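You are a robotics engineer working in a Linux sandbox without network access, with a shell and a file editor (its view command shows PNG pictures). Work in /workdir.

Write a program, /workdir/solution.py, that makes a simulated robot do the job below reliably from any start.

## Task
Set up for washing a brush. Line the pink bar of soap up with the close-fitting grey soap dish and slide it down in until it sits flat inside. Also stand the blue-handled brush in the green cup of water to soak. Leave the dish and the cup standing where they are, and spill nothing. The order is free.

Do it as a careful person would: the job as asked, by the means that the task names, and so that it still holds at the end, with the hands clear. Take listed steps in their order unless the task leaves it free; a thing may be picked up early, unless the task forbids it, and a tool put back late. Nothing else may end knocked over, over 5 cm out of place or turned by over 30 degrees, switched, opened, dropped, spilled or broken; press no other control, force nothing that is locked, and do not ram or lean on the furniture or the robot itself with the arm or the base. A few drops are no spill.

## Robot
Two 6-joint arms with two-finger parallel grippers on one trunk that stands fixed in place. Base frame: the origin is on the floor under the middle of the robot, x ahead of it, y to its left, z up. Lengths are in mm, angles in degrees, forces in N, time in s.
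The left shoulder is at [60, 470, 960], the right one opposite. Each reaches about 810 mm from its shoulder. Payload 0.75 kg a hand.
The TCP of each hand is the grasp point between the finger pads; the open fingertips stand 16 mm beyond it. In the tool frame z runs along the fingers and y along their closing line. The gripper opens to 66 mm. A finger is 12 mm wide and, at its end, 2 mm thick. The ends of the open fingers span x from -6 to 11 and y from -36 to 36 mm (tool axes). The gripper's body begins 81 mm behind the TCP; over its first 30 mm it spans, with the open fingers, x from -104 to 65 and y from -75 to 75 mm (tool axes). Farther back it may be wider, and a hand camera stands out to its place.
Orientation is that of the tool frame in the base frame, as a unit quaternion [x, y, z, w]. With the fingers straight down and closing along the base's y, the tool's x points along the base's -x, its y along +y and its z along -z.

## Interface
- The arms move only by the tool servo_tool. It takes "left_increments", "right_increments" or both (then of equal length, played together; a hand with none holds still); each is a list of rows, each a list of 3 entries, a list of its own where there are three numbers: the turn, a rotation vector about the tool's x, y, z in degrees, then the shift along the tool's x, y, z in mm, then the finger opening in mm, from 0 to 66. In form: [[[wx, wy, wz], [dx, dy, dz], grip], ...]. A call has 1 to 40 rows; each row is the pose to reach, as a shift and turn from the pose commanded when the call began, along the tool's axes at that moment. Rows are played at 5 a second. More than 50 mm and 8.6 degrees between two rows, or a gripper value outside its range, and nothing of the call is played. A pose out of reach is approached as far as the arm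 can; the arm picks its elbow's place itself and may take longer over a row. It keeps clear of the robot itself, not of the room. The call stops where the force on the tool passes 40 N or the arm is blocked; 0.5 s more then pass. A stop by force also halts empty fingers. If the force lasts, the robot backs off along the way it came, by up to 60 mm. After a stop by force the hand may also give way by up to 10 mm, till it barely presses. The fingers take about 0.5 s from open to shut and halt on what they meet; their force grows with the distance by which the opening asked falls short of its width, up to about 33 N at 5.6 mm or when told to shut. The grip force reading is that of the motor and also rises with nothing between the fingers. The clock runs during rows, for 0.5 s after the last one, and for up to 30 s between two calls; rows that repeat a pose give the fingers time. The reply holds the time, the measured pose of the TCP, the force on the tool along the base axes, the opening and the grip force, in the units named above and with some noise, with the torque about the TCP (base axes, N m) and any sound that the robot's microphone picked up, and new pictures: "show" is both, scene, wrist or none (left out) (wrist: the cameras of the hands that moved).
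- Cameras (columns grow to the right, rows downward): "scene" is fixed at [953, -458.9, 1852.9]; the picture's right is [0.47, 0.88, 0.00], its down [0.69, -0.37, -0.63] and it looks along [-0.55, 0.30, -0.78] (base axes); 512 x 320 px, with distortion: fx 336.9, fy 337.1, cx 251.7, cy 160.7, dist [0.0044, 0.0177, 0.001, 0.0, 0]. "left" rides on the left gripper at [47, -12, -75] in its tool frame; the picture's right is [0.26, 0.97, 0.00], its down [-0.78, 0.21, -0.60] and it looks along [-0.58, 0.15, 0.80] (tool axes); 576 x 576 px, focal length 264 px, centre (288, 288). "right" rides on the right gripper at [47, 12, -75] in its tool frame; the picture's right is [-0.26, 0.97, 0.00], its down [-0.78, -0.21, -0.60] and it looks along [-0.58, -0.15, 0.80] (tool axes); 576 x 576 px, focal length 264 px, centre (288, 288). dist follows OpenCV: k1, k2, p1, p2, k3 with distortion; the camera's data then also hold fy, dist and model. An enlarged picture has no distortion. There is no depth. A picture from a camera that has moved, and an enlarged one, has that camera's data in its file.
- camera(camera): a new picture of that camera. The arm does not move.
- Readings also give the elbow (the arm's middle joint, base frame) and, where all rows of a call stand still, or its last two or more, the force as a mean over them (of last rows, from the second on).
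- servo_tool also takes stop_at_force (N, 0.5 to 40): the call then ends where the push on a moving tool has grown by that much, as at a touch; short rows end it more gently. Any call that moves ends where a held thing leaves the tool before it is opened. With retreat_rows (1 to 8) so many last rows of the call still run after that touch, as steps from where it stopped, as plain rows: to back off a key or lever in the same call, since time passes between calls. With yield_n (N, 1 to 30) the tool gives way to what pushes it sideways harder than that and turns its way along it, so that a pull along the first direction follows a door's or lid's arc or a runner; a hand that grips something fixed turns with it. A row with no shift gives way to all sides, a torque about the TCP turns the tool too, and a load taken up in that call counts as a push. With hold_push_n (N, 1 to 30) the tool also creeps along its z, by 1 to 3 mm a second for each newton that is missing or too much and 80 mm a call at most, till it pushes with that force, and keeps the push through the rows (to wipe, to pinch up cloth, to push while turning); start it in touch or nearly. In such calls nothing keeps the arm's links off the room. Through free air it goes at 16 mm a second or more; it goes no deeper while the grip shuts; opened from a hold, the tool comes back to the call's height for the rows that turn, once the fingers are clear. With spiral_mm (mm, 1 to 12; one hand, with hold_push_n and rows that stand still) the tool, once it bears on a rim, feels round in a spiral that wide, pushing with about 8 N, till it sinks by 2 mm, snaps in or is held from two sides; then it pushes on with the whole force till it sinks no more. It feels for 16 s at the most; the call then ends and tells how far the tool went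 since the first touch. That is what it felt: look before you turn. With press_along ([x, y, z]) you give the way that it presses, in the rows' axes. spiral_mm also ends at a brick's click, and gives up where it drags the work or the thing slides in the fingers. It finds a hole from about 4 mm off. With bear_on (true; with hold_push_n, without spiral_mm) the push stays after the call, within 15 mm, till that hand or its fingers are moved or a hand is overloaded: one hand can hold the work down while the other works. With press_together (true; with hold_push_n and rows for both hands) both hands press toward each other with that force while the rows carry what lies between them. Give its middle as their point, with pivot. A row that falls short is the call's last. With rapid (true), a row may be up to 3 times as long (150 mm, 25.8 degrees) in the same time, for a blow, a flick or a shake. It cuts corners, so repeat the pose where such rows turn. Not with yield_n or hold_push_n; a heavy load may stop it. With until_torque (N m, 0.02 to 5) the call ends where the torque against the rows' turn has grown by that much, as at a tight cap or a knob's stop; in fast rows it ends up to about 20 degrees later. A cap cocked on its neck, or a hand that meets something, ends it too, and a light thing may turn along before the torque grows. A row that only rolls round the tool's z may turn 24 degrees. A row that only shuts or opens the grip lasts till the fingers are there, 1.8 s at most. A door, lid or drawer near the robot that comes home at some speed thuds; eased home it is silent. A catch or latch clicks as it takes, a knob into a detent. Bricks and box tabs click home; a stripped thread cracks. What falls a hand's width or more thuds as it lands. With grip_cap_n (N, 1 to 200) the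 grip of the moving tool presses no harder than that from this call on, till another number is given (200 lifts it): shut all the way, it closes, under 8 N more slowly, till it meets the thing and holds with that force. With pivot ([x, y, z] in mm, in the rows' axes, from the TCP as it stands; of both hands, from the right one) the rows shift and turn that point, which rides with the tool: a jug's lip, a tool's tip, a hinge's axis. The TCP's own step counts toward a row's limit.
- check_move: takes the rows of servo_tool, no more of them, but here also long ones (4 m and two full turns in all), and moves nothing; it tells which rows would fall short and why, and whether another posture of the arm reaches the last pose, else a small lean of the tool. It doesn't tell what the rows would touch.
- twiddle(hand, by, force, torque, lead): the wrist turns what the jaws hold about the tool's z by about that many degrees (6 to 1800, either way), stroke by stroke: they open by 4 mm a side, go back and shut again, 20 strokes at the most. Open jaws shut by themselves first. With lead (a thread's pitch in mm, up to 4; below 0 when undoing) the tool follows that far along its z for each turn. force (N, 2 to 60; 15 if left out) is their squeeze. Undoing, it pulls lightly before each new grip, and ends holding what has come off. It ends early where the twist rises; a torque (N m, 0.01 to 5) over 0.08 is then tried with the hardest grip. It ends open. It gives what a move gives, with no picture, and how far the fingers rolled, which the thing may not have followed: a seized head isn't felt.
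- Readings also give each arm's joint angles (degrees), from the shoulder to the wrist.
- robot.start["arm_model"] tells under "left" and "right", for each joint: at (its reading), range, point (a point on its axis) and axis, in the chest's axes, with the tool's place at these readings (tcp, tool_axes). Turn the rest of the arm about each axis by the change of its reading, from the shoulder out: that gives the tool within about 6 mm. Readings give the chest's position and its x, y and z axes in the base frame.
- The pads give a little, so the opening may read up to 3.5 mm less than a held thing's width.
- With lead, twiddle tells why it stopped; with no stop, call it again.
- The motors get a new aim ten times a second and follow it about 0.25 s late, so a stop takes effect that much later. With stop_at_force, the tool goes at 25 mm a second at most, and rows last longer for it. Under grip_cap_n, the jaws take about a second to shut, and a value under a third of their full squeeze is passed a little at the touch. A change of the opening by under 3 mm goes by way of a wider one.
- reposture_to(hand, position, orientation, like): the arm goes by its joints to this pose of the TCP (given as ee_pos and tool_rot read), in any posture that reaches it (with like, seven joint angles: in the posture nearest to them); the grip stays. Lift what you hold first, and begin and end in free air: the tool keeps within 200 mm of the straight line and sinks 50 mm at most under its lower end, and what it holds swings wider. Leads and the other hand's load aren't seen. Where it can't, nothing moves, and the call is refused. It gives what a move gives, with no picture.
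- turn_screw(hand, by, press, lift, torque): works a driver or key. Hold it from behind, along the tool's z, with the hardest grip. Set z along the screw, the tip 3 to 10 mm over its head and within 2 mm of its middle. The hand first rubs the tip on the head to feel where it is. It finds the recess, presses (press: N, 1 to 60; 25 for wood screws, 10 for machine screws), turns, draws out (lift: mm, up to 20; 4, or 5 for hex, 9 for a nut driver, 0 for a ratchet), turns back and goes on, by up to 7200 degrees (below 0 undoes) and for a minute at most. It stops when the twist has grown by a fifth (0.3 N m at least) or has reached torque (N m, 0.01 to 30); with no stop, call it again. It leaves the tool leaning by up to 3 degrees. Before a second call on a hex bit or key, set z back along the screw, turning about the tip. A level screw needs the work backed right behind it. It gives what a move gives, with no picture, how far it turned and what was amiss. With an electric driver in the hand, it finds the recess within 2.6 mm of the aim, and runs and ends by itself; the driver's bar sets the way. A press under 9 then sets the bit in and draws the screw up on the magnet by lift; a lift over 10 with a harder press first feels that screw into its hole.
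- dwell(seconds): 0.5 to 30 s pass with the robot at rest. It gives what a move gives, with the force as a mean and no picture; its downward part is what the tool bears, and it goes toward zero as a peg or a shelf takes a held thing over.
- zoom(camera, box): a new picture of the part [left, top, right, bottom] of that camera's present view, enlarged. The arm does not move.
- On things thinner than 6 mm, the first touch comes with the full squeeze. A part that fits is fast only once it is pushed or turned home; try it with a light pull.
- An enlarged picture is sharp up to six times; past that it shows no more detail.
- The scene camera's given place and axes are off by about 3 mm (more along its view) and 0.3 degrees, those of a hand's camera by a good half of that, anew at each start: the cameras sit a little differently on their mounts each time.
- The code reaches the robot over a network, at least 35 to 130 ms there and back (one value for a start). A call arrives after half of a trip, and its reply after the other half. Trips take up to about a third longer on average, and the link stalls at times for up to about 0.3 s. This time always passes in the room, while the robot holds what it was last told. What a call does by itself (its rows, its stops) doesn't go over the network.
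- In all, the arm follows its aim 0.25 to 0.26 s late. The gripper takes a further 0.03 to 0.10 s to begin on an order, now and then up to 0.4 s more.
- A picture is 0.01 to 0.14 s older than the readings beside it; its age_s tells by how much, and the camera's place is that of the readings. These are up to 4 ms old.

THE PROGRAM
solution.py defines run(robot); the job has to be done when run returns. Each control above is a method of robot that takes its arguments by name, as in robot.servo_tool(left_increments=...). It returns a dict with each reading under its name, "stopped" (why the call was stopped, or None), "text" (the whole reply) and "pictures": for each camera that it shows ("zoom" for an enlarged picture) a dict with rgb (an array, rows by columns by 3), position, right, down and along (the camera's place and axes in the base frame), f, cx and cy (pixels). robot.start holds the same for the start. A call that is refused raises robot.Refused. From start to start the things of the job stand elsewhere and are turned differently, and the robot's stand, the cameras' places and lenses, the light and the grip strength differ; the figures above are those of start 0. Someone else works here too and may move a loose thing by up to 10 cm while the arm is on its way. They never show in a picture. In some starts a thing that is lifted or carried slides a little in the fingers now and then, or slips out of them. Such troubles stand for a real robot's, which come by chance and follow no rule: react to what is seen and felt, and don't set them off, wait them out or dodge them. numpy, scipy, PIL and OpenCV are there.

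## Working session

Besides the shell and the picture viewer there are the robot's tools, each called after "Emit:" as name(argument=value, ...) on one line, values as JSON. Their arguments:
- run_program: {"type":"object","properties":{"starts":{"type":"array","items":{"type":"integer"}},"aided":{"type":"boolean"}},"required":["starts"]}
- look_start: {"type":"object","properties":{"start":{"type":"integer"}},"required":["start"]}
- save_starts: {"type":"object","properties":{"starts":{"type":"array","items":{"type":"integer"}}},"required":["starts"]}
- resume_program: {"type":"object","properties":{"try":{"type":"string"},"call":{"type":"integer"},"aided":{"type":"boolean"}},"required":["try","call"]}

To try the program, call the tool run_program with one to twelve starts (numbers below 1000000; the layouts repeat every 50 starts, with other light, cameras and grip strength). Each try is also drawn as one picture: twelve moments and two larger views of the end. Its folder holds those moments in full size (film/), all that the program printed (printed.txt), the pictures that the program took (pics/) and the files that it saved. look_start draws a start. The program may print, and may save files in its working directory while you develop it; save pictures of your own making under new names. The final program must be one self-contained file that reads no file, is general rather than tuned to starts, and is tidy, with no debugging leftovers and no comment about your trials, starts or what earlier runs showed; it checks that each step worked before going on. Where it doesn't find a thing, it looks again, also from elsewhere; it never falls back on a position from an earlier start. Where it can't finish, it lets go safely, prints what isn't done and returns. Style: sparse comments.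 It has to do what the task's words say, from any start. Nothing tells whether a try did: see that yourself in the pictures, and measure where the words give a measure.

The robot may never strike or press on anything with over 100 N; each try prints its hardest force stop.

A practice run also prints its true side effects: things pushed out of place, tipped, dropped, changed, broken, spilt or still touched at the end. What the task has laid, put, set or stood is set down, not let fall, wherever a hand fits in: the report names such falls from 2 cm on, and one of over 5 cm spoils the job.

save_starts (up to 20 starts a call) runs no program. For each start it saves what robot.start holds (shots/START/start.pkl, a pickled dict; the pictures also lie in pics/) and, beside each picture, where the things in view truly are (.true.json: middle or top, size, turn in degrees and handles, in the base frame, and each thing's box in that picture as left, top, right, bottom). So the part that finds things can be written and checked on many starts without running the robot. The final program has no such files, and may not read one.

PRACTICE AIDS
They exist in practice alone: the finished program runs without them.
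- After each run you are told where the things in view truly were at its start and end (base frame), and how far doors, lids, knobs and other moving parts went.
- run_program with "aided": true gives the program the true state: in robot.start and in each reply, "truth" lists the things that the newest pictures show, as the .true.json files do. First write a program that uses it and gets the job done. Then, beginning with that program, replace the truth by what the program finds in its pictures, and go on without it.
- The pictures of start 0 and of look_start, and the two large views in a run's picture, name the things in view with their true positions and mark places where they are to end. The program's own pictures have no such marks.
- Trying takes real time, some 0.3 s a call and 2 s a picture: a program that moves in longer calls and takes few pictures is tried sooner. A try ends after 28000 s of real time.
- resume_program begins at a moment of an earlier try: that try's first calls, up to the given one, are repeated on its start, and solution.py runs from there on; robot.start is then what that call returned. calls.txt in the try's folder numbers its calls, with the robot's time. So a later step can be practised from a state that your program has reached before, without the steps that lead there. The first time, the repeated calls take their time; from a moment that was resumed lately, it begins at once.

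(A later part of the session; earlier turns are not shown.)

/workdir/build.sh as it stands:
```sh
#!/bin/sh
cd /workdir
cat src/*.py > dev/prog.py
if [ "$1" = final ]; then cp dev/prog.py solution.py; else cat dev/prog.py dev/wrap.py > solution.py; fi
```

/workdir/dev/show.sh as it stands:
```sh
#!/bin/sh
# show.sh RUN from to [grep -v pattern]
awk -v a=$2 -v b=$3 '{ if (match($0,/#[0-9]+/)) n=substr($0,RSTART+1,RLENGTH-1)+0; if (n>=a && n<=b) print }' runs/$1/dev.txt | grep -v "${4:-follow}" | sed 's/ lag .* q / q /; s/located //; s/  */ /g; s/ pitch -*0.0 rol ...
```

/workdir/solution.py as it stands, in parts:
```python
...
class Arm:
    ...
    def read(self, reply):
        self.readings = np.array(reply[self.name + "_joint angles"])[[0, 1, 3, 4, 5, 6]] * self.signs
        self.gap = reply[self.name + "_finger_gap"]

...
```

```bash
cd /workdir && cat src/f_job.py
```

```text
# ---------------------------------------------------------------- the job

DETOUR = 6.0  # the strain that justifies laying a thing down to grip it anew
SURE = 0.65  # the merit from which a thing counts as seen
TRIES = 12


def raised(T, height):
    return shift(0, 0, height) @ T


def excess(value, scale):
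    return (np.maximum(value, 0) / scale) ** 2


class Job:
    def __init__(self, robot):
        self.robot = robot
        self.arms = [Arm(robot, "left"), Arm(robot, "right")]
        self.dish, self.cup = Dish(), Cup()
        self.soap, self.brush = Soap(self.dish), Brush(self.cup)
        self.things = [self.cup, self.dish, self.soap, self.brush]
        self.scene = View(robot.start["pictures"]["scene"])
        self.map = TableMap()

    # ------------------------------------------------------------ seeing

    def enlarge(self, pixel, width, beyond):
        size = np.minimum(np.array([1, 0.625]) * max(width, 86), self.scene.size)
        corner = np.clip(pixel - size / 2, 0, self.scene.size - size)
        box = np.r_[corner, corner + size].round().astype(int).tolist()
        view = View(self.robot.zoom(camera="scene", box=box)["pictures"]["zoom"])
        for arm in self.arms:
            arm.hide_in(view, beyond)
        return view

    def zoom(self, point, width=400):
        return self.enlarge(self.scene.project(point), width / self.scene.mm_per_pixel(point), point)

    def sweep(self):
        """Enlarged pictures of the whole work area; they also go into the map."""
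        middle = np.array([480, 0, TABLE])
        width = max(440 / self.scene.mm_per_pixel(middle), 86)
        stride = np.array([0.88, 0.53]) * width
        uv = self.scene.project(np.array(list(product(range(250, 760, 25), range(-550, 560, 25), [TABLE]))))
        uv = uv[self.scene.shows(uv) & (sample(self.scene.table, uv) > 0)]
        counts = np.ceil(np.ptp(uv, axis=0) / stride)
        first = (uv.min(0) + uv.max(0) - counts * stride) / 2
        cells, numbers = np.unique((uv - first) // stride, axis=0, return_counts=True)
        views = [self.enlarge(first + (cell + 0.5) * stride, width, middle) for cell in cells[numbers > 6]]
        for view in views:
            self.map.add(view)
        return views

    def hand_view(self, arm):
        """The hand's picture, and whether it told where the hand truly is."""
        view = arm.picture()
        true = self.map.locate(view, arm.pose, arm.mount)
        if true is not None:
            arm.adjust_to(true)
        view.pose = arm.pose @ arm.mount
        return view, true is not None

    def may_lean(self, thing):
        return any(other.distance(carry(thing.pose, thing.points)).min() < 20 for other in self.others(thing))

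    def others(self, *left_out):
        carried = [arm.load for arm in self.arms]
        return [thing for thing in self.things if thing.pose is not None and thing not in [*left_out, *carried]]

    def mask_cup(self, thing, view):
        """The cup is tall enough to hide the things on the table."""
        if thing is not self.cup and self.cup.pose is not None:
            view.hide(carry(self.cup.pose, self.cup.upper_part))
        return view

    def confirm(self, thing, point):
        """Look closely round the point for the thing."""
        for _ in range(2):
            view = self.mask_cup(thing, self.zoom(point))
            for arm in self.arms:
                if arm.load:
                    view.hide(carry(arm.pose @ inv(arm.grasp), arm.load.hull))
            found = thing.detect(view)
            if thing.pose is not None and thing.holder is None:
                found.append(thing.judge(view, thing.pose))
            merit, T = best_of(found)
            if merit < 0.3 or norm(thing.middle(T) - point) < 35:
                break
            point = thing.middle(T)
        if merit > SURE:
            thing.pose = T
        return merit > SURE

    def spot(self, thing, views):
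        found = [item for view in views for item in thing.detect(self.mask_cup(thing, view))]
        found.sort(key=lambda item: -item[0])
        return any(self.confirm(thing, thing.middle(T)) for merit, T in found[:4] if merit > 0.2)

    def search(self, thing):
        """Look for the thing with the cameras of the free hands."""
        for arm in self.arms:
            if arm.load is None:
                for y in (330, 80):
                    self.travel(arm, shift(390, y * arm.side, 1110) @ turn("y", 195))
                    view, located = self.hand_view(arm)
                    merit, T = best_of(thing.detect(self.mask_cup(thing, view)))
                    if merit > (SURE if located else 0.5):
                        thing.pose = T
                        self.park(arm)
                        return True
                self.park(arm)
        return False

    def find(self, thing, views=()):
        found = (thing.pose is not None and self.confirm(thing, thing.middle(thing.pose))
                 or self.spot(thing, views) or self.spot(thing, self.sweep()) or self.search(thing))
        if not found:
            thing.pose = None
        return found

    def find_in_holder(self, thing, views=()):
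        view = self.zoom(thing.holder.middle(thing.holder.pose))
        T = thing.pose_in_holder([view, *views])
        if T is not None:
            thing.pose = T
        out_of_sight = view.shows(view.project(carry(thing.holder.pose, thing.holder.core))).mean() < 0.4
        return T is not None or out_of_sight and thing.pose is not None and thing.is_home()

    # ------------------------------------------------------------ planning

    def clearance(self, arm, q, gap, obstacles, carried=None):
        """The least distance of the arm, and of what it carries, from the table and the obstacles."""
        tool = arm.frames(q)[2]
        tips = np.vstack([finger(gap, -1), finger(gap, 1)] + ([] if carried is None else [carried]))
        parts = [(carry(tool, tips), -6), (carry(tool, BODY), 3), (arm.links(q), 45)]
        least = np.inf
        for points, radius in parts:
            walls = np.minimum(790 - points[..., 0], 680 - np.abs(points[..., 1]))
            floor = points[..., 2] - TABLE + (28 if radius < 0 else 0)
            distances = [walls, floor] + [thing.distance(points) for thing in obstacles]
            least = np.minimum(least, np.min(distances, axis=(0, -1)) - radius)
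        return least

    def strain(self, arm, poses, thing, left_out, rise):
        """How awkward it is to come down to each tool pose."""
        flat = poses.reshape(-1, 4, 4)
        total = np.zeros(len(flat))
        for share in (0, 0.33, 0.67, 1):
            usable = np.isfinite(total)
            q, lean = arm.solve(raised(flat[usable], share * rise))
            lean = lean / (1 + 2 * share)
            slack = arm.slack(q)[:, [0, 1, 3, 4, 5]].min(1)
            room = np.full(len(q), -1.0)
            fits = (lean < 16) & (slack > 3)
            room[fits] = self.clearance(arm, q[fits], thing.opening, self.others(thing, *left_out))
            cost = (excess(lean, 3.5) + excess(60 - q[:, 2], 15) + excess(20 - slack, 10)
                    + excess(30 - room, 11) + excess(8 - room, 1.5))
            total[usable] = np.maximum(total[usable], np.where(room > 0, cost, np.inf))
        return total.reshape(poses.shape[:-2])

    def home_strain(self, arm, thing, grasps):
        left_out = [self.dish] if thing is self.soap else []
        return self.strain(arm, thing.homes()[:, None] @ grasps, thing, left_out, thing.stages[0]) + thing.home_strain

    def rests(self, thing):
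        """Poses on the bare table where the thing can be laid."""
        places = np.array(list(product(range(280, 600, 35), range(-420, 421, 40), [TABLE + thing.rest])))
        poses = (shift(places)[:, None] @ turn("z", np.arange(0, 360, 20))).reshape(-1, 4, 4)
        points = carry(poses, thing.hull)
        room = np.min([self.map.room(points) + 12] + [other.distance(points) for other in self.others(thing)],
                      axis=(0, -1))
        return poses[room > min(35, np.percentile(room, 95))]

    def onward(self, thing, rests):
        """The least strain of taking the thing home from each of the rests."""
        grasps, own_strain = thing.grasps[SPOTS == 0], thing.grasp_strain[SPOTS == 0]
        return np.min([self.strain(arm, rests[:, None] @ grasps, thing, [], 60)
                       + own_strain + self.home_strain(arm, thing, grasps).min(0) for arm in self.arms], axis=(0, 2))

    def easiest(self, thing, cost):
        """The arm and the number of the pose with the least cost."""
        if np.isinf(cost.min()):
            thing.blocked += 1
            raise Setback("it cannot be reached")
        a, g = np.unravel_index(cost.argmin(), cost.shape)
        return self.arms[a], g

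    def choose_grasp(self, thing):
        poses = thing.pose @ thing.grasps
        taking = np.array([self.strain(arm, poses, thing, [], 70) for arm in self.arms])
        if thing is self.soap:
            taking = np.minimum(taking, [self.strain(arm, poses, thing, [self.dish], 70) + 40 for arm in self.arms])
        taking += thing.grasp_strain
        cost = taking + [self.home_strain(arm, thing, thing.grasps).min(0) for arm in self.arms]
        if cost.min() > taking.min() + DETOUR:
            rests = self.rests(thing)
            onward = self.onward(thing, rests)[:, None] + DETOUR
            for arm, direct, first in zip(self.arms, cost, taking):
                usable = first < taking.min() + DETOUR
                laying = self.strain(arm, rests[:, None] @ thing.grasps[usable], thing, [], 60)
                direct[usable] = np.minimum(direct[usable], first[usable] + (laying + onward).min(0))
        arm, g = self.easiest(thing, cost)
        return arm, thing.grasps[g]

    def choose_rest(self, arm, thing, onward=True):
        rests = self.rests(thing)
        cost = self.strain(arm, rests @ arm.grasp, thing, [], 60)
        cost += norm(rests[:, :3, 3] - arm.pose[:3, 3], axis=1) / 400
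        if onward:
            cost += self.onward(thing, rests)
        return rests[cost.argmin()], cost.min()

    # ------------------------------------------------------------ moving

    def travel(self, arm, T):
        """Go to the pose T by the lowest way that keeps clear of everything."""
        goal = arm.joints_for(T)
        carried = carry(inv(arm.grasp), arm.load.hull) if arm.load else None
        best, most = None, -np.inf
        for rise, drop in sorted(product((0, 25, 60, 110, 170, 240), (0, 25, 60, 110, 170)), key=sum):
            path = arm.path(goal, rise, drop)
            room = self.clearance(arm, path, arm.gap, self.others(), carried)
            spare = min(room.min() - min(room[0], room[-1], 35), room[20:-20].min() - (20 if arm.load else 35))
            if spare > most:
                best, most = path, spare
            if spare > -2:
                break
        arm.follow(best)
        arm.settle(goal, 5, 2)

    def back_off(self, arm):
        """Rise out of the work, opening the fingers if they hold nothing."""
        if arm.load is None and arm.grip == 0:
            arm.set_grip(66)
        lowest = carry(arm.pose @ inv(arm.grasp), arm.load.hull)[:, 2].min() if arm.load else arm.pose[2, 3] - 16
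        height = (115 if arm.load is self.brush else 42) + TABLE - lowest
        if height > 5:
            arm.move(raised(arm.pose, height), tries=0)

    def park(self, arm):
        if np.abs(arm.readings - PARKED).max() > 5:
            if arm.pose[2, 3] < 1100 or abs(arm.q[3]) > 30:
                self.travel(arm, arm.frames(PARKED)[2])
            arm.reposture(PARKED)
        if arm.grip != 66:
            arm.set_grip(66)

    def descend(self, arm, sight, stages, within):
        """Come down in stages, looking and correcting at each; `sight` tells the pose to reach."""
        goal = sight()
        for height in stages:
            for _ in range(3):
                arm.move(raised(goal, height))
                goal = sight()
                if norm(arm.miss(raised(goal, height))[:2]) < within:
                    break
        return goal

    # ------------------------------------------------------------ handling

    def track(self, thing, views, leeway, firm):
        views = [self.mask_cup(thing, view) for view in views]
        for reach in (10, 28):
            T, support, visible = thing.fit(views, thing.pose, leeway, reach)
            if visible < 0.2:
                return
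            if support > firm:
                thing.pose = T
                return
        raise Setback(f"the {thing.name} is not where it was")

    def look_at(self, arm, thing):
        wrist, located = self.hand_view(arm)
        views = [wrist, self.zoom(thing.middle(thing.pose))] if located else [wrist]
        if self.may_lean(thing):
            self.track(thing, views, LOOSE, 0.5)
            thing.pose = thing.with_roll(wrist, thing.pose)
        else:
            thing.pose = shift(*thing.pose[:2, 3], TABLE + thing.rest) @ turn("z", heading(thing.pose[:3, 0]))
            self.track(thing, views, LYING if located else LOOSE * [0.3, 0.3, 1, 1, 1, 1], thing.firm)
        if max(thing.merit(view, thing.pose) for view in views) < 0.1:
            raise Setback("it looks different from close by")

    def pick(self, thing):
        arm, grasp = self.choose_grasp(thing)

        def sight():
            self.look_at(arm, thing)
            return thing.pose @ grasp

        self.travel(arm, raised(thing.pose @ grasp, 85))
        if thing.opening < 66:
            arm.set_grip(thing.opening)
        goal = self.descend(arm, sight, (thing.rest + 18,), 2.5)
        arm.move(goal, step=8, tries=1)
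        if norm(arm.miss(sight())) > thing.play:
            raise Setback("the fingers did not get round it")
        arm.set_grip(0)
        if not thing.widths[0] < arm.gap < thing.widths[1]:
            raise Setback("the fingers missed it")
        arm.load, arm.grasp = thing, inv(thing.pose) @ arm.pose
        arm.move(raised(arm.pose, TABLE + thing.rest + 42 - min(thing.pose[2, 3], TABLE + 40)), tries=0)
        return arm

    def look_at_load(self, arm):
        """Measure how the load sits in the fingers; returns views in which it is masked."""
        thing = arm.load
        wrist, located = self.hand_view(arm)
        guess = arm.pose @ inv(arm.grasp)
        scene = self.zoom(guess[:3, 3] + guess[:3, 0] * (thing is self.brush) * 90, 520)
        views = [wrist] if thing is self.soap else [scene] + [wrist] * located
        T, support, visible = thing.fit(views, guess, GRIPPED, 16)
        if support > 0.35:
            arm.grasp = inv(thing.with_roll(wrist, T)) @ arm.pose
        thing.pose = arm.pose @ inv(arm.grasp)
        for view in (wrist, scene):
            view.hide(carry(thing.pose, thing.points))
        return [scene, wrist] if located else views

    def release(self, arm, goal):
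        thing = arm.load
        arm.move(goal, step=5, tries=1)
        thing.pose, arm.load = arm.pose @ inv(arm.grasp), None
        arm.set_grip(thing.parting)
        if abs(thing.pose[2, 0]) > 0.7:
            arm.move(arm.pose @ shift(0, 0, -70), tries=0)
        else:
            closing = arm.pose[:3, 1]
            arm.move(shift(65 * (UP - closing * closing[2])) @ arm.pose, tries=0)

    def lay_down(self, arm, rest):
        def sight():
            self.look_at_load(arm)
            return rest @ arm.grasp

        self.travel(arm, raised(rest @ arm.grasp, 42))
        self.release(arm, self.descend(arm, sight, (15,), 8))

    def place(self, arm):
        thing = arm.load
        self.look_at_load(arm)
        self.confirm(thing.holder, thing.holder.middle(thing.holder.pose))
        cost = self.home_strain(arm, thing, arm.grasp[None])[:, 0]
        if cost.min() > DETOUR:
            rest, other_cost = self.choose_rest(arm, thing)
            if other_cost + DETOUR < cost.min():
                return self.lay_down(arm, rest)
        if np.isinf(cost.min()):
            raise Setback(f"the {thing.holder.name} cannot be reached")

        def sight():
            self.track(thing.holder, self.look_at_load(arm), LYING, thing.holder.firm)
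            return thing.homes()[cost.argmin()] @ arm.grasp

        self.travel(arm, raised(thing.homes()[cost.argmin()] @ arm.grasp, thing.stages[0]))
        self.release(arm, self.descend(arm, sight, thing.stages[1:], 2 if thing is self.soap else 5))
        wrist, located = self.hand_view(arm)
        self.find_in_holder(thing, [wrist] * located)

    def tip_flat(self, soap):
        """The bar can come to rest on its rounded edge; a touch on its higher side tips it flat."""
        cost = np.array([self.strain(arm, soap.touches(), soap, [self.dish], 60) for arm in self.arms])
        arm, g = self.easiest(soap, cost + soap.grasp_strain[SPOTS == 0])

        def sight():
            self.look_at(arm, soap)
            return soap.touches()[g]

        self.travel(arm, raised(soap.touches()[g], 60))
        goal = self.descend(arm, sight, (15,), 2)
        if not soap.is_home():
            arm.set_grip(0)
            arm.move(goal, step=3, tries=1)
            arm.move(raised(arm.pose, 30), step=4, tries=0)

    def attempt(self, thing):
        if thing.pose is None or thing.holder.pose is None:
            thing.tries += 3
            raise Setback(f"it or the {thing.holder.name} is not to be seen")
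        if thing is self.soap and thing.is_inside() and thing.tries % 4:
            return self.tip_flat(thing)
        arm = self.pick(thing)
        for _ in range(2):
            try:
                return self.place(arm)
            except Setback as setback:
                if arm.load is None:
                    raise
                print(f"Coming in afresh with the {thing.name}: {setback}.")
                self.back_off(arm)
                if not self.find(thing.holder):
                    raise
        self.place(arm)

    def clear(self, arm):
        """Lay down what the hand holds and take the hand out of the way."""
        for _ in range(4):
            try:
                self.back_off(arm)
                if arm.load:
                    self.lay_down(arm, self.choose_rest(arm, arm.load, onward=False)[0])
                return self.park(arm)
            except Setback as setback:
                print(f"The {arm.name} hand is not clear yet: {setback}.")

    def survey(self):
        """Find everything; returns the things that are not home yet."""
        views = []
        if not self.map.weight.any():
            views = self.sweep()
            for arm in self.arms:
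                self.hand_view(arm)
        for holder in (self.cup, self.dish):
            self.find(holder, views)
        left = []
        for thing in (self.soap, self.brush):
            if thing.holder.pose is None or not self.find_in_holder(thing):
                self.find(thing, views)
                left.append(thing)
            elif not thing.is_home():
                left.append(thing)
        return left

    def work(self):
        while True:
            for arm in self.arms:
                self.clear(arm)
            left = self.survey()
            thing = min(left, key=lambda thing: (thing.tries // 8, thing.blocked), default=None)
            if thing is None or thing.tries >= TRIES or any(arm.load for arm in self.arms):
                return left
            thing.tries += 1
            try:
                self.attempt(thing)
            except Setback as setback:
                print(f"Setback with the {thing.name}: {setback}.")


def run(robot):
    left = Job(robot).work()
    for thing in left:
        print(f"Not done: the {thing.name} is not in the {thing.holder.name}.")
    if not left:
        print("Done: the soap lies in the dish and the brush stands in the cup.")
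```

```bash
cd /workdir && cp -r src dev/src_v4 && ./build.sh && python -c "import ast;ast.parse(open('solution.py').read())" && tail -3 solution.py && cat dev/fin.py
```

```text
            print('\n'.join(l[:110] for l in text.splitlines() if l[:1] not in ' #')[-500:])
            print('cpu', round(time.process_time() - t0), 'calls', N[0])
        else: print(text)
import sys,pickle,glob,numpy as np
for d in sorted(glob.glob('runs/'+sys.argv[1]+'_*')):
    log=pickle.load(open(d+'/log.pkl','rb')); out=[]; last=None
    for i,(n,k,r) in enumerate(log):
        if isinstance(r,dict) and r.get('truth'):
            t={x['name']:x for x in r['truth']}
            if 'brush soap' in t and 'soap dish' in t and n=='zoom':
                s,h=t['brush soap'],t['soap dish']; a=np.radians(h['yaw']); dd=np.array(s['centre'][:2])-np.array(h.get('top',h.get('centre'))[:2])
                last=f"off {dd@[np.cos(a),np.sin(a)]:5.1f} {dd@[-np.sin(a),np.cos(a)]:5.1f} z {s['centre'][2]} yaw {(s['yaw']-h['yaw']+90)%180-90:4.0f} tilt {s['tilt']} {s['foot_top_z']}"
    home=[l for l in open(d+'/dev.txt') if 'HOME? soap' in l]
    print(d[5:],last,'| est',home[-1].split('soap')[1].strip() if home else None)
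```

Emit:
run_program(starts=[4,8,11,21,33,37,41,43,44,45,47,49], aided=true)

```text
start 4: the program ran to its end; ended at 180 s after 133 calls; force stops 0; side effects: none; picture: runs/022_start4/film.png
truly, at the start (base frame, mm): brush soap middle [510.0, -252.0, 875.0], turned 71.0 degrees; soap dish top [553.0, -12.0, 870.0], turned 179.0 degrees; blue flat brush middle [554.0, 194.0, 866.0], turned 179.0 degrees; mixing cup middle [575.0, 309.0, 910.0], turned -141.0 degrees; blue flat brush bristles middle [449.0, 195.0, 864.0], turned to 0.4 degrees (shut 0.0, open 55.0); soap dish middle [553.0, -12.0, 872.0], turned 179.0 degrees
truly, at the end (base frame, mm): brush soap middle [553.0, -12.0, 884.0], turned 2.0 degrees; soap dish top [552.0, -13.0, 870.0], turned -180.0 degrees; blue flat brush middle [579.0, 276.0, 972.0], turned 98.0 degrees; mixing cup middle [575.0, 309.0, 910.0], turned -141.0 degrees
truly, parts that move: blue flat brush bristles turns from 0 (shut) to 55 (open) degrees: 0.4 at the start, 0 to 0.4 on the way, 0.2 at the end; wide flat brush bristles turns from 0 (shut) to 55 (open) degrees: 0.6 at the start, 0.6 to 0.6 on the way, 0.6 at the end
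Done: the soap lies in the dish and the brush stands in the cup.
cpu 23 calls 133

start 8: the program ran to its end; ended at 207 s after 155 calls; force stops 0; side effects: none; picture: runs/022_start8/film.png
truly, at the start (base frame, mm): brush soap middle [424.0, -196.0, 875.0], turned -45.0 degrees; soap dish top [544.0, 27.0, 870.0], turned -107.0 degrees; blue flat brush middle [443.0, 162.0, 866.0], turned 161.0 degrees; mixing cup middle [488.0, 265.0, 910.0], turned -96.0 degrees; blue flat brush bristles middle [343.0, 195.0, 864.0], turned to 0.4 degrees (shut 0.0, open 55.0); soap dish middle [544.0, 27.0, 872.0], turned -107.0 degrees
truly, at the end (base frame, mm): brush soap middle [544.0, 28.0, 884.0], turned 72.0 degrees; soap dish top [544.0, 27.0, 870.0], turned -107.0 degrees; blue flat brush middle [475.0, 235.0, 972.0], turned 69.0 degrees; mixing cup middle [488.0, 265.0, 910.0], turned -96.0 degrees
truly, parts that move: blue flat brush bristles turns from 0 (shut) to 55 (open) degrees: 0.4 at the start, -13.9 to 0.4 on the way, 0.3 at the end; wide flat brush bristles turns from 0 (shut) to 55 (open) degrees: 0.6 at the start, 0.6 to 0.6 on the way, 0.6 at the end
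Setback with the soap: the soap is not where it was.
Done: the soap lies in the dish and the brush stands in the cup.
cpu 27 calls 155

start 11: the program ran to its end; ended at 181 s after 146 calls; force stops 0; side effects: none; picture: runs/022_start11/film.png
truly, at the start (base frame, mm): brush soap middle [590.0, -365.0, 875.0], turned -58.0 degrees; soap dish top [612.0, 2.0, 870.0], turned -53.0 degrees; blue flat brush middle [473.0, 17.0, 866.0], turned 78.0 degrees; mixing cup middle [605.0, 164.0, 910.0], turned -74.0 degrees; blue flat brush bristles middle [495.0, 120.0, 864.0], turned to 0.4 degrees (shut 0.0, open 55.0); soap dish middle [612.0, 2.0, 872.0], turned -53.0 degrees
truly, at the end (base frame, mm): brush soap middle [611.0, 5.0, 884.0], turned -52.0 degrees; soap dish top [612.0, 2.0, 870.0], turned -53.0 degrees; blue flat brush middle [620.0, 135.0, 972.0], turned 117.0 degrees; mixing cup middle [605.0, 164.0, 910.0], turned -74.0 degrees
truly, parts that move: blue flat brush bristles turns from 0 (shut) to 55 (open) degrees: 0.4 at the start, -2.8 to 0.4 on the way, 0.4 at the end; wide flat brush bristles turns from 0 (shut) to 55 (open) degrees: 0.6 at the start, 0.6 to 0.6 on the way, 0.6 at the end; mist bottle button slides from 0 (shut) to 6 (open) mm: -0 at the start, -0 to -0 on the way, -0 at the end
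Setback with the soap: it cannot be reached.
Done: the soap lies in the dish and the brush stands in the cup.
cpu 33 calls 146

start 21: the program ran to its end; ended at 159 s after 120 calls; force stops 0; side effects: none; picture: runs/022_start21/film.png
truly, at the start (base frame, mm): brush soap middle [517.0, -227.0, 875.0], turned 74.0 degrees; soap dish top [537.0, -46.0, 870.0], turned 150.0 degrees; blue flat brush middle [471.0, 178.0, 866.0], turned -93.0 degrees; mixing cup middle [576.0, 109.0, 910.0], turned 43.0 degrees; blue flat brush bristles middle [465.0, 74.0, 864.0], turned to 0.4 degrees (shut 0.0, open 55.0); soap dish middle [537.0, -46.0, 872.0], turned 150.0 degrees
truly, at the end (base frame, mm): brush soap middle [538.0, -41.0, 884.0], turned -29.0 degrees; soap dish top [536.0, -47.0, 870.0], turned 150.0 degrees; blue flat brush middle [591.0, 80.0, 972.0], turned 118.0 degrees; mixing cup middle [576.0, 109.0, 910.0], turned 43.0 degrees
truly, parts that move: blue flat brush bristles turns from 0 (shut) to 55 (open) degrees: 0.4 at the start, 0 to 0.4 on the way, 0.2 at the end; wide flat brush bristles turns from 0 (shut) to 55 (open) degrees: 0.6 at the start, 0.6 to 0.6 on the way, 0.6 at the end
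Setback with the soap: the soap is not where it was.
Done: the soap lies in the dish and the brush stands in the cup.
cpu 26 calls 120

start 33: the program ran to its end; ended at 134 s after 115 calls; force stops 0; side effects: none; picture: runs/022_start33/film.png
truly, at the start (base frame, mm): brush soap middle [586.0, -222.0, 875.0], turned 72.0 degrees; soap dish top [556.0, -34.0, 870.0], turned 97.0 degrees; blue flat brush middle [438.0, 176.0, 866.0], turned -90.0 degrees; mixing cup middle [615.0, 182.0, 910.0], turned -112.0 degrees; blue flat brush bristles middle [438.0, 71.0, 864.0], turned to 0.4 degrees (shut 0.0, open 55.0); soap dish middle [556.0, -34.0, 872.0], turned 97.0 degrees
truly, at the end (base frame, mm): brush soap middle [552.0, -34.0, 884.0], turned 92.0 degrees; soap dish top [554.0, -35.0, 870.0], turned 96.0 degrees; blue flat brush middle [631.0, 153.0, 972.0], turned 119.0 degrees; mixing cup middle [615.0, 182.0, 910.0], turned -112.0 degrees
truly, parts that move: blue flat brush bristles turns from 0 (shut) to 55 (open) degrees: 0.4 at the start, -25.7 to 0.4 on the way, 0.3 at the end; wide flat brush bristles turns from 0 (shut) to 55 (open) degrees: 0.6 at the start, 0.6 to 0.6 on the way, 0.6 at the end; mist bottle button slides from 0 (shut) to 6 (open) mm: -0 at the start, -0 to -0 on the way, -0 at the end
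Done: the soap lies in the dish and the brush stands in the cup.
cpu 24 calls 115

start 37: the program ran to its end; ended at 318 s after 259 calls; force stops 0; side effects: none; picture: runs/022_start37/film.png
truly, at the start (base frame, mm): brush soap middle [537.0, -379.0, 875.0], turned 16.0 degrees; soap dish top [525.0, -45.0, 870.0], turned -19.0 degrees; blue flat brush middle [461.0, 113.0, 866.0], turned 44.0 degrees; mixing cup middle [521.0, 362.0, 910.0], turned 57.0 degrees; soap dish middle [525.0, -45.0, 872.0], turned -19.0 degrees; blue flat brush bristles middle [537.0, 186.0, 864.0], turned to 0.4 degrees (shut 0.0, open 55.0)
truly, at the end (base frame, mm): brush soap middle [526.0, -45.0, 884.0], turned -17.0 degrees; soap dish top [525.0, -46.0, 870.0], turned -19.0 degrees; blue flat brush middle [519.0, 329.0, 972.0], turned 88.0 degrees; mixing cup middle [521.0, 362.0, 910.0], turned 57.0 degrees
truly, parts that move: blue flat brush bristles turns from 0 (shut) to 55 (open) degrees: 0.4 at the start, -19.8 to 0.5 on the way, 0.5 at the end; wide flat brush bristles turns from 0 (shut) to 55 (open) degrees: 0.6 at the start, 0.6 to 0.6 on the way, 0.6 at the end; mist bottle button slides from 0 (shut) to 6 (open) mm: -0 at the start, -0 to -0 on the way, -0 at the end
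Setback with the soap: it slipped out.
Setback with the soap: it slipped out.
Setback with the brush: it slipped out.
Setback with the brush: it slipped out.
Done: the soap lies in the dish and the brush stands in the cup.
cpu 49 calls 259

start 41: the program ran to its end; ended at 149 s after 129 calls; force stops 0; side effects: none; picture: runs/022_start41/film.png
truly, at the start (base frame, mm): brush soap middle [550.0, -207.0, 875.0], turned -80.0 degrees; soap dish top [469.0, -46.0, 870.0], turned 108.0 degrees; blue flat brush middle [353.0, 148.0, 866.0], turned -86.0 degrees; mixing cup middle [449.0, 352.0, 910.0], turned -27.0 degrees; blue flat brush bristles middle [361.0, 44.0, 864.0], turned to 0.4 degrees (shut 0.0, open 55.0); soap dish middle [469.0, -46.0, 872.0], turned 108.0 degrees; wide flat brush middle [620.0, -498.0, 866.0], turned 83.0 degrees
truly, at the end (base frame, mm): brush soap middle [472.0, -46.0, 884.0], turned -73.0 degrees; soap dish top [470.0, -46.0, 870.0], turned 109.0 degrees; blue flat brush middle [442.0, 320.0, 972.0], turned 78.0 degrees; mixing cup middle [449.0, 352.0, 910.0], turned -27.0 degrees; wide flat brush middle [620.0, -498.0, 866.0], turned 83.0 degrees
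truly, parts that move: blue flat brush bristles turns from 0 (shut) to 55 (open) degrees: 0.4 at the start, -18.3 to 0.4 on the way, 0.3 at the end; wide flat brush bristles turns from 0 (shut) to 55 (open) degrees: 0.6 at the start, 0.6 to 0.6 on the way, 0.6 at the end; mist bottle button slides from 0 (shut) to 6 (open) mm: -0 at the start, -0 to -0 on the way, -0 at the end
Setback with the brush: it slipped out.
Done: the soap lies in the dish and the brush stands in the cup.
cpu 21 calls 129

start 43: the program ran to its end; ended at 183 s after 144 calls; force stops 0; side effects: none; picture: runs/022_start43/film.png
truly, at the start (base frame, mm): brush soap middle [507.0, -79.0, 875.0], turned 173.0 degrees; soap dish top [382.0, -97.0, 870.0], turned -1.0 degrees; blue flat brush middle [447.0, 122.0, 866.0], turned 171.0 degrees; mixing cup middle [446.0, 306.0, 910.0], turned 95.0 degrees; blue flat brush bristles middle [343.0, 138.0, 864.0], turned to 0.4 degrees (shut 0.0, open 55.0); soap dish middle [382.0, -97.0, 872.0], turned -1.0 degrees; wide flat brush middle [620.0, -448.0, 866.0], turned 83.0 degrees
truly, at the end (base frame, mm): brush soap middle [381.0, -96.0, 884.0], turned 177.0 degrees; soap dish top [381.0, -98.0, 870.0], turned -1.0 degrees; blue flat brush middle [437.0, 274.0, 973.0], turned 77.0 degrees; mixing cup middle [446.0, 306.0, 910.0], turned 95.0 degrees; wide flat brush middle [620.0, -448.0, 866.0], turned 83.0 degrees
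truly, parts that move: blue flat brush bristles turns from 0 (shut) to 55 (open) degrees: 0.4 at the start, 0 to 0.4 on the way, 0.4 at the end; wide flat brush bristles turns from 0 (shut) to 55 (open) degrees: 0.6 at the start, 0.6 to 0.6 on the way, 0.6 at the end
Setback with the soap: the soap is not where it was.
Done: the soap lies in the dish and the brush stands in the cup.
cpu 21 calls 144

start 44: the program ran to its end; ended at 131 s after 118 calls; force stops 1, the hardest at 40 N; side effects: none; picture: runs/022_start44/film.png
truly, at the start (base frame, mm): brush soap middle [326.0, -262.0, 875.0], turned -160.0 degrees; soap dish top [429.0, -71.0, 870.0], turned 94.0 degrees; blue flat brush middle [309.0, 273.0, 866.0], turned -122.0 degrees; mixing cup middle [432.0, 254.0, 910.0], turned 73.0 degrees; blue flat brush bristles middle [253.0, 184.0, 864.0], turned to 0.4 degrees (shut 0.0, open 55.0); soap dish middle [429.0, -71.0, 872.0], turned 94.0 degrees
truly, at the end (base frame, mm): brush soap middle [428.0, -71.0, 884.0], turned 92.0 degrees; soap dish top [429.0, -71.0, 870.0], turned 94.0 degrees; blue flat brush middle [461.0, 270.0, 972.0], turned -151.0 degrees; mixing cup middle [432.0, 254.0, 910.0], turned 73.0 degrees; wide flat brush middle [520.0, -448.0, 866.0], turned 83.0 degrees; wide flat brush bristles middle [533.0, -334.0, 866.0], turned to 0.6 degrees (shut 0.0, open 55.0); primary red paint tube middle [528.0, -649.0, 871.0], turned -90.0 degrees; cobalt blue paint tube middle [610.0, -459.0, 871.0], turned -72.0 degrees; cobalt blue tube cap middle [625.0, -521.0, 880.0], turned -72.0 degrees; primary yellow paint tube middle [598.0, -620.0, 871.0], turned -78.0 degrees
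truly, parts that move: blue flat brush bristles turns from 0 (shut) to 55 (open) degrees: 0.4 at the start, -31.1 to 0.4 on the way, 0.3 at the end; wide flat brush bristles turns from 0 (shut) to 55 (open) degrees: 0.6 at the start, 0.6 to 0.6 on the way, 0.6 at the end
Setback with the brush: the arm stopped (stopped in row 1 (left hand): the force on the tool passed its limit 
Done: the soap lies in the dish and the brush stands in the cup.
cpu 20 calls 118

start 45: the program ran to its end; ended at 124 s after 95 calls; force stops 0; side effects: none; picture: runs/022_start45/film.png
truly, at the start (base frame, mm): brush soap middle [491.0, -320.0, 875.0], turned 71.0 degrees; soap dish top [479.0, -181.0, 870.0], turned -43.0 degrees; blue flat brush middle [374.0, 126.0, 866.0], turned -90.0 degrees; mixing cup middle [579.0, 329.0, 910.0], turned -87.0 degrees; blue flat brush bristles middle [374.0, 21.0, 864.0], turned to 0.4 degrees (shut 0.0, open 55.0); soap dish middle [479.0, -181.0, 872.0], turned -43.0 degrees
truly, at the end (base frame, mm): brush soap middle [478.0, -180.0, 884.0], turned 139.0 degrees; soap dish top [479.0, -181.0, 870.0], turned -43.0 degrees; blue flat brush middle [591.0, 298.0, 973.0], turned 109.0 degrees; mixing cup middle [579.0, 329.0, 910.0], turned -87.0 degrees
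truly, parts that move: blue flat brush bristles turns from 0 (shut) to 55 (open) degrees: 0.4 at the start, 0 to 0.4 on the way, 0.4 at the end; wide flat brush bristles turns from 0 (shut) to 55 (open) degrees: 0.6 at the start, 0.6 to 0.6 on the way, 0.6 at the end
Done: the soap lies in the dish and the brush stands in the cup.
cpu 17 calls 95

start 47: the program ran to its end; ended at 178 s after 139 calls; force stops 0; side effects: none; picture: runs/022_start47/film.png
truly, at the start (base frame, mm): brush soap middle [548.0, -390.0, 875.0], turned -24.0 degrees; soap dish top [471.0, -84.0, 870.0], turned 96.0 degrees; blue flat brush middle [410.0, 238.0, 866.0], turned -102.0 degrees; mixing cup middle [517.0, 166.0, 910.0], turned -25.0 degrees; blue flat brush bristles middle [389.0, 135.0, 864.0], turned to 0.4 degrees (shut 0.0, open 55.0); soap dish middle [471.0, -84.0, 872.0], turned 96.0 degrees
truly, at the end (base frame, mm): brush soap middle [471.0, -83.0, 884.0], turned 95.0 degrees; soap dish top [471.0, -84.0, 870.0], turned 96.0 degrees; blue flat brush middle [535.0, 136.0, 972.0], turned 121.0 degrees; mixing cup middle [519.0, 164.0, 910.0], turned -28.0 degrees
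truly, parts that move: blue flat brush bristles turns from 0 (shut) to 55 (open) degrees: 0.4 at the start, 0 to 0.4 on the way, 0.3 at the end; wide flat brush bristles turns from 0 (shut) to 55 (open) degrees: 0.6 at the start, 0.6 to 0.6 on the way, 0.6 at the end; mist bottle button slides from 0 (shut) to 6 (open) mm: -0 at the start, -0 to -0 on the way, -0 at the end
Setback with the brush: the brush is not where it was.
Setback with the brush: it slipped out.
Done: the soap lies in the dish and the brush stands in the cup.
cpu 23 calls 139

start 49: the program ran to its end; ended at 109 s after 96 calls; force stops 0; side effects: none; picture: runs/022_start49/film.png
truly, at the start (base frame, mm): brush soap middle [573.0, -303.0, 875.0], turned -92.0 degrees; soap dish top [555.0, -132.0, 870.0], turned 36.0 degrees; blue flat brush middle [496.0, 130.0, 866.0], turned 144.0 degrees; mixing cup middle [433.0, 293.0, 910.0], turned 174.0 degrees; blue flat brush bristles middle [411.0, 191.0, 864.0], turned to 0.4 degrees (shut 0.0, open 55.0)
truly, at the end (base frame, mm): brush soap middle [555.0, -131.0, 884.0], turned -145.0 degrees; soap dish top [555.0, -132.0, 870.0], turned 36.0 degrees; blue flat brush middle [461.0, 310.0, 972.0], turned -147.0 degrees; mixing cup middle [433.0, 293.0, 910.0], turned 174.0 degrees
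truly, parts that move: blue flat brush bristles turns from 0 (shut) to 55 (open) degrees: 0.4 at the start, 0 to 0.4 on the way, 0.2 at the end; wide flat brush bristles turns from 0 (shut) to 55 (open) degrees: 0.6 at the start, 0.6 to 0.6 on the way, 0.6 at the end; mist bottle button slides from 0 (shut) to 6 (open) mm: -0 at the start, -0 to -0 on the way, -0 at the end
Done: the soap lies in the dish and the brush stands in the cup.
cpu 15 calls 96
```

```bash
cd /workdir && python dev/fin.py 022; echo; grep -n "STOPPED" runs/022_*/dev.txt | cut -c1-250
```

```text
022_start11 off  -3.0   1.0 z 884.0 yaw    1 tilt 0 [869.0, 899.0] | est True [ 3.8 -1.1 24.4] yaw -0.8 pitch -2.7 roll 1.9
022_start21 off   1.3  -6.2 z 884.0 yaw    1 tilt 0 [869.0, 899.0] | est True [-0.3 -4.7 25.8] yaw 1.9 pitch -0.5 roll 1.9
022_start33 off   1.2   1.9 z 884.0 yaw   -4 tilt 0 [869.0, 899.0] | est True [-1.1  0.9 25.0] yaw -5.0 pitch -0.4 roll 0.0
022_start37 off   0.6   1.3 z 884.0 yaw    2 tilt 0 [869.0, 899.0] | est True [-1.4  0.7 25.0] yaw 4.0 pitch -1.8 roll 1.8
022_start4 off  -1.0  -1.0 z 884.0 yaw    2 tilt 0 [869.0, 899.0] | est True [ 0.9  0.3 25.1] yaw 2.4 pitch 0.8 roll 0.0
022_start41 off  -0.7  -1.9 z 884.0 yaw   -2 tilt 0 [869.0, 899.0] | est True [-0.9 -1.1 24.3] yaw -1.2 pitch -0.8 roll 3.8
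022_start43 off  -0.0   2.0 z 884.0 yaw   -2 tilt 0 [869.0, 899.0] | est True [ 1.2  1.1 25.0] yaw -2.6 pitch -2.0 roll 1.0
022_start44 off   0.1   1.0 z 884.0 yaw   -2 tilt 0 [869.0, 899.0] | est True [ 1.4  0.8 26.2] yaw -2.2 pitch 0.5 roll 1.9
022_start45 off  -1.4   0.0 z 884.0 yaw    2 tilt 0 [869.0, 899.0] | est True [ 3.8  2.7 23.5] yaw -1.7 pitch -2.4 roll 0.0
022_start47 off   1.0  -0.1 z 884.0 yaw   -1 tilt 0 [869.0, 899.0] | est True [ 0.6  1.1 24.2] yaw 0.3 pitch 0.8 roll 1.0
022_start49 off   0.6   0.8 z 884.0 yaw   -1 tilt 0 [869.0, 899.0] | est True [-0.8  0.3 24.1] yaw -4.1 pitch 0.1 roll 1.0
022_start8 off  -1.0  -0.3 z 884.0 yaw   -1 tilt 0 [869.0, 899.0] | est True [-0.6 -0.5 25.5] yaw -2.4 pitch -0.2 roll 0.0

runs/022_start37/dev.txt:28:   STOPPED 29 stopped in row 9 (right hand): the held thing left the tool; the commanded pose is now the measured one
runs/022_start37/dev.txt:49:   STOPPED 51 stopped in row 10 (right hand): the held thing left the tool; the commanded pose is now the measured one
runs/022_start37/dev.txt:226:   STOPPED 179 stopped in row 10 (left hand): the held thing left the tool; the commanded pose is now the measured one
runs/022_start37/dev.txt:260:   STOPPED 206 stopped in row 9 (left hand): the held thing left the tool; the commanded pose is now the measured one
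runs/022_start41/dev.txt:98:   STOPPED 75 stopped in row 8 (left hand): the held thing left the tool; the commanded pose is now the measured one
runs/022_start44/dev.txt:92:   STOPPED 68 stopped in row 1 (left hand): the force on the tool passed its limit at 40 N (the readings are from after the stop); the commanded pose is now the measured one
runs/022_start47/dev.txt:115:   STOPPED 87 stopped in row 9 (left hand): the held thing left the tool; the commanded pose is now the measured one
```

```bash
cd /workdir && dev/show.sh 022_start44 58 100 zzzz; echo; dev/show.sh 022_start47 70 100 follow
```

```text
 #58 t62.6 follow left miss [-0.0 -0.2 -0.0 -0.8 0.4 1.2] q [-45.5 -4.2 115.4 15.4 72.7 71.9] F 8 gap 65.9
 #59 grip left 34 gap 33.9 force 0.1
 #60 hand left True off [-0.3 0.0 0.2 3.3 0.6 -1.4] [-4.9 -2.5 -0.3] at [311.0 292.3 963.4] 2.1s
 #61 fit brush v2 sup 0.99 vis 1.61 [315.5 293.6 866.5] yaw -122.7 d [ 0.0 0.0 -0.2 -0.8 -0.2 0.0]
 #62 t67.5 follow left miss [ 0.1 0.1 0.2 -0.1 -0.5 0.1] q [-44.4 1.9 121.2 16.8 61.3 69.4] F 7 gap 33.9
 #63 hand left True off [-0.4 0.0 0.1 3.5 0.7 -1.4] [-4.7 -3.6 -0.2] at [312.1 286.2 901.4] 2.2s
 #64 fit brush v2 sup 0.99 vis 1.51 [315.9 293.5 866.5] yaw -122.7 d [ 0.0 0.0 -0.0 -0.2 0.3 0.0]
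 #65 t70.3 follow left miss [-0.1 -0.1 -0.3 0.9 -0.1 0.9] q [-44.1 4.4 123.5 17.8 56.1 68.4] F 12 gap 34.2
 #66 hand left True off [-0.3 0.1 0.2 3.5 0.7 -1.4] [-4.6 -3.1 -0.3] at [312.8 288.5 876.3] 1.8s
 #67 fit brush v2 sup 0.99 vis 1.45 [314.8 292.0 866.5] yaw -122.7 d [ 0.0 0.0 -0.1 1.9 -0.1 0.0]
 STOPPED 68 stopped in row 1 (left hand): the force on the tool passed its limit at 40 N (the readings are from after the stop); the commanded pose is
Setback with the brush: the arm stopped (stopped in row 1 (left hand): the force on the tool passed its limit at 40 N (the readings are from after the
 #69 grip left 66 gap 65.9 force 0.1
 #70 t75.8 follow left miss [ 0.1 0.3 0.3 -0.1 0.1 -1.4] q [-44.0 0.1 120.0 16.5 64.2 70.9] F 10 gap 65.9
 #71 t81.0 follow left miss [ 0.3 0.3 -0.0 1.4 -0.1 0.0] q [ -0.2 -19.3 90.3 0.3 109.3 -0.1] F 14 gap 65.9
 #73 detect cup [(1.02, [428.0, 255.0], 0)]
 #73 fit cup v1 sup 0.92 vis 1.00 [427.9 255.4 860.0] yaw 0.0 d [0.0 0.0 0.0 0.0 0.0 0.0]
 #74 detect dish [(1.0, [423.0, -73.0], 94)]
 #74 fit dish v1 sup 0.93 vis 1.00 [422.6 -73.3 860.0] yaw 93.9 d [ 0.0 0.0 -0.0 -0.0 -0.0 0.0]
 #75 fit soap v1 sup 1.00 vis 1.00 [421.7 -71.9 886.2] yaw 91.7 pitch 0.7 roll -0.0 d [-0.0 0.7 -2.2 1.5 0.8 2.2]
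 #75 stamp 0.9 (true tilt 0 [428.0, -71.0, 884.0])
#75 HOME? soap True [ 1.5 0.8 26.2] yaw -2.2 pitch 0.7 roll 0.9
 #77 detect brush [(1.0, [315.0, 293.0], -122)]
#77 GRASP brush left tilt -15 x 0 at [315.3 293.2 866.5] yaw -121.9 0.2s
 #78 t87.9 follow left miss [ 0.4 -0.0 -0.1 -1.0 1.0 -1.0] q [-44.5 -3.6 115.2 15.7 72.6 72.2] F 4 gap 65.9
 #79 grip left 34 gap 33.9 force 0.1
 #80 hand left True off [-0.4 -0.0 0.1 3.5 0.7 -1.4] [-5.5 -3.2 -0.1] at [310.3 286.8 960.4] 2.1s
 #81 fit brush v2 sup 0.99 vis 1.65 [315.8 293.9 866.5] yaw -122.0 d [ 0.0 0.0 -0.2 -0.9 0.0 0.0]
 #82 t92.8 follow left miss [-0.3 -0.3 0.3 1.0 -0.5 0.6] q [-44.0 1.8 121.3 16.9 60.8 68.9] F 5 gap 33.9
 #83 hand left True off [-0.4 -0.0 0.2 3.6 0.6 -1.5] [-5.4 -3.2 -0.2] at [313.6 287.8 900.8] 2.4s
 #84 fit brush v2 sup 0.99 vis 1.51 [316.0 294.2 866.5] yaw -122.1 d [ 0.0 0.0 -0.1 -0.4 -0.0 0.0]
 #85 t95.7 follow left miss [-0.0 0.0 0.2 0.2 -0.1 0.4] q [-44.0 4.7 123.3 17.6 56.5 67.6] F 9 gap 33.9
 #86 hand left True off [-0.3 0.1 0.1 3.4 1.0 -1.3] [-3.9 -3.8 -0.2] at [313.1 287.9 876.5] 1.9s
 #87 fit brush v2 sup 0.99 vis 1.39 [315.0 292.1 866.5] yaw -122.1 d [0.0 0.0 0.0 2.3 0.4 0.0]
 #88 grip left 0 gap 12.5 force 30.0
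 #89 t100.5 follow left miss [-0.3 -0.4 0.1 0.7 -0.6 1.6] q [-43.9 -0.1 119.4 16.2 64.6 70.3] F 10 gap 12.5
#89 PICKED brush gap 12.5
 #90 hand left True off [-0.4 0.1 0.1 3.6 0.9 -1.5] [-4.3 -4.5 -0.3] at [314.6 286.5 919.9] 3.2s
 #91 fit brush v2 sup 1.00 vis 0.88 [317.2 290.1 910.9] yaw -123.0 pitch -0.5 roll 0.5 d [ 0.0 -0.6 -0.9 0.1 1.9 1.4]
 #91 inhand [-1.9 0.3 -9.8] yaw -1.2 pitch -15.6 roll 0.5
 #92 detect cup [(1.02, [428.0, 255.0], 0)]
 #92 fit cup v1 sup 0.94 vis 1.00 [427.9 255.4 860.0] yaw 0.0 d [ 0.0 0.0 0.0 -0.0 -0.0 0.0]
 #93 t105.3 follow left miss [ 0.0 0.5 0.3 -1.8 1.2 -2.1] q [-54.0 11.7 97.9 85.7 93.5 69.3] F 5 gap 12.5
 #94 hand left False off [-0.4 0.1 0.1 3.6 0.9 -1.5] [-4.3 -4.5 -0.3] at [ 442.9 270.9 1130.6] 1.6s
 #95 fit brush v1 sup 0.79 vis 0.28 [ 451.7 277.5 1131.5] yaw -140.6 pitch 71.6 roll -0.3 d [-0.0 -0.0 0.0 0.2 0.4 -1.1]
 #95 inhand [ -1.5 0.7 -10.8] yaw -1.2 pitch -15.6 roll 0.5
 #95 fit cup v1 sup 0.93 vis 0.84 [428.1 255.5 860.0] yaw 0.0 d [0.0 0.0 0.0 0.2 0.1 0.0]
 #96 t107.3 follow left miss [-0.1 0.2 0.3 0.9 0.3 -0.1] q [-53.9 14.0 100.4 85.7 93.1 64.3] F 5 gap 12.5
 #97 hand left False off [-0.4 0.1 0.1 3.6 0.9 -1.5] [-4.3 -4.5 -0.3] at [ 444.7 269.8 1103.1] 2.3s
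 #98 fit brush v1 sup 1.00 vis 0.25 [ 449.5 272.8 1107.1] yaw -139.6 pitch 66.8 roll 0.0 d [ 0.0 -5.0 0.1 -1.2 0.2 6.0]
 #98 inhand [-4.2 1.0 -5.4] yaw -1.1 pitch -20.6 roll 0.4
 #98 fit cup v1 sup 0.91 vis 0.80 [428.0 255.5 860.0] yaw 0.0 d [ 0.0 0.0 0.0 -0.1 -0.0 0.0]
 #99 t109.8 follow left miss [-0.1 -0.0 -0.1 0.0 0.5 -0.4] q [-53.2 20.4 106.3 89.9 94.3 52.2] F 4 gap 12.5
 #100 hand left False off [-0.4 0.1 0.1 3.6 0.9 -1.5] [-4.3 -4.5 -0.3] at [ 448.0 273.8 1049.4] 1.7s

 #70 grip left 66 gap 66.0 force 0.0
 #71 detect cup [(1.15, [514.0, 159.0], 0)]
 #71 fit cup v1 sup 1.00 vis 1.00 [513.5 159.4 860.0] yaw 0.0 d [ 0.0 0.0 0.0 -0.0 0.0 0.0]
 #72 detect dish [(1.0, [468.0, -91.0], 96)]
 #72 fit dish v1 sup 0.96 vis 0.70 [467.8 -91.5 860.0] yaw 95.7 d [ 0.0 0.0 -0.0 -0.0 -0.0 0.0]
 #73 fit soap v1 sup 1.00 vis 1.00 [466.6 -90.9 884.1] yaw 96.3 pitch 1.0 roll 0.0 d [0.0 1.0 0.6 0.6 1.1 0.1]
 #73 stamp 0.0 (true tilt 0 [471.0, -83.0, 884.0])
#73 HOME? soap True [ 0.6 1.1 24.1] yaw 0.6 pitch 1.0 roll 0.0
 #75 detect brush [(1.0, [449.0, 201.0], -120)]
 #76 detect brush [(1.0, [449.0, 201.0], -120)]
#76 GRASP brush left tilt 45 x 0 at [449.1 200.9 866.5] yaw -119.8 0.2s
 #79 grip left 34 gap 34.0 force 0.0
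 #80 hand left False off [-1.0 0.1 0.1 3.0 -1.2 -2.0] [ -6.2 -10.1 -0.3] at [453.6 209.0 958.1] 2.5s
 #80 fit brush v1 sup 0.97 vis 0.34 [448.0 198.2 866.6] yaw -120.6 d [ 0.0 -0.0 -0.8 2.9 0.4 0.1]
 #83 hand left False off [-1.0 0.1 0.1 3.0 -1.2 -2.0] [ -6.2 -10.1 -0.3] at [453.2 206.9 901.7] 2.1s
 #83 fit brush v1 sup 1.00 vis 0.60 [449.9 200.3 866.6] yaw -120.5 pitch 0.2 roll 0.0 d [ 0.0 0.2 0.0 -2.7 0.6 0.1]
 #85 hand left False off [-1.0 0.1 0.1 3.0 -1.2 -2.0] [ -6.2 -10.1 -0.3] at [454.3 207.3 878.0] 1.8s
 #85 fit brush v1 sup 0.92 vis 1.00 [450.4 199.8 866.5] yaw -120.5 pitch 0.5 roll 0.0 d [0.0 0.5 0.1 0.2 0.6 0.0]
 #86 grip left 0 gap 12.3 force 20.2
 STOPPED 87 stopped in row 9 (left hand): the held thing left the tool; the commanded pose is now the measured one
Setback with the brush: it slipped out.
 #88 grip left 66 gap 65.9 force 0.0
 #92 detect cup [(1.12, [516.0, 158.0], 0)]
 #92 fit cup v1 sup 0.98 vis 1.00 [515.7 157.9 860.0] yaw 0.0 d [ 0.0 0.0 0.0 2.2 -1.5 0.0]
 #93 detect dish [(1.0, [468.0, -91.0], 96)]
 #93 fit dish v1 sup 0.96 vis 0.70 [467.8 -91.4 860.0] yaw 95.6 d [ 0.0 0.0 -0.0 0.0 -0.0 0.0]
 #94 fit soap v1 sup 1.00 vis 1.00 [466.7 -90.9 884.3] yaw 95.8 pitch 0.7 roll 0.0 d [0.0 0.7 0.2 0.7 1.1 0.3]
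 #94 stamp 0.0 (true tilt 0 [471.0, -83.0, 884.0])
#94 HOME? soap True [ 0.7 1.1 24.3] yaw 0.2 pitch 0.7 roll 0.0
 #96 detect brush [(1.0, [451.0, 204.0], -120)]
#96 GRASP brush left tilt 45 x 0 at [451.3 204.3 866.5] yaw -119.7 0.3s
 #99 grip left 34 gap 34.0 force 0.0
 #100 hand left False off [-1.0 0.1 0.1 3.0 -1.2 -2.0] [ -6.2 -10.1 -0.3] at [455.3 212.1 959.3] 2.3s
 #100 fit brush v1 sup 1.00 vis 0.34 [450.9 201.6 867.1] yaw -120.4 pitch -0.1 roll 0.0 d [ 0.0 -0.1 -0.7 2.5 1.0 0.6]
```

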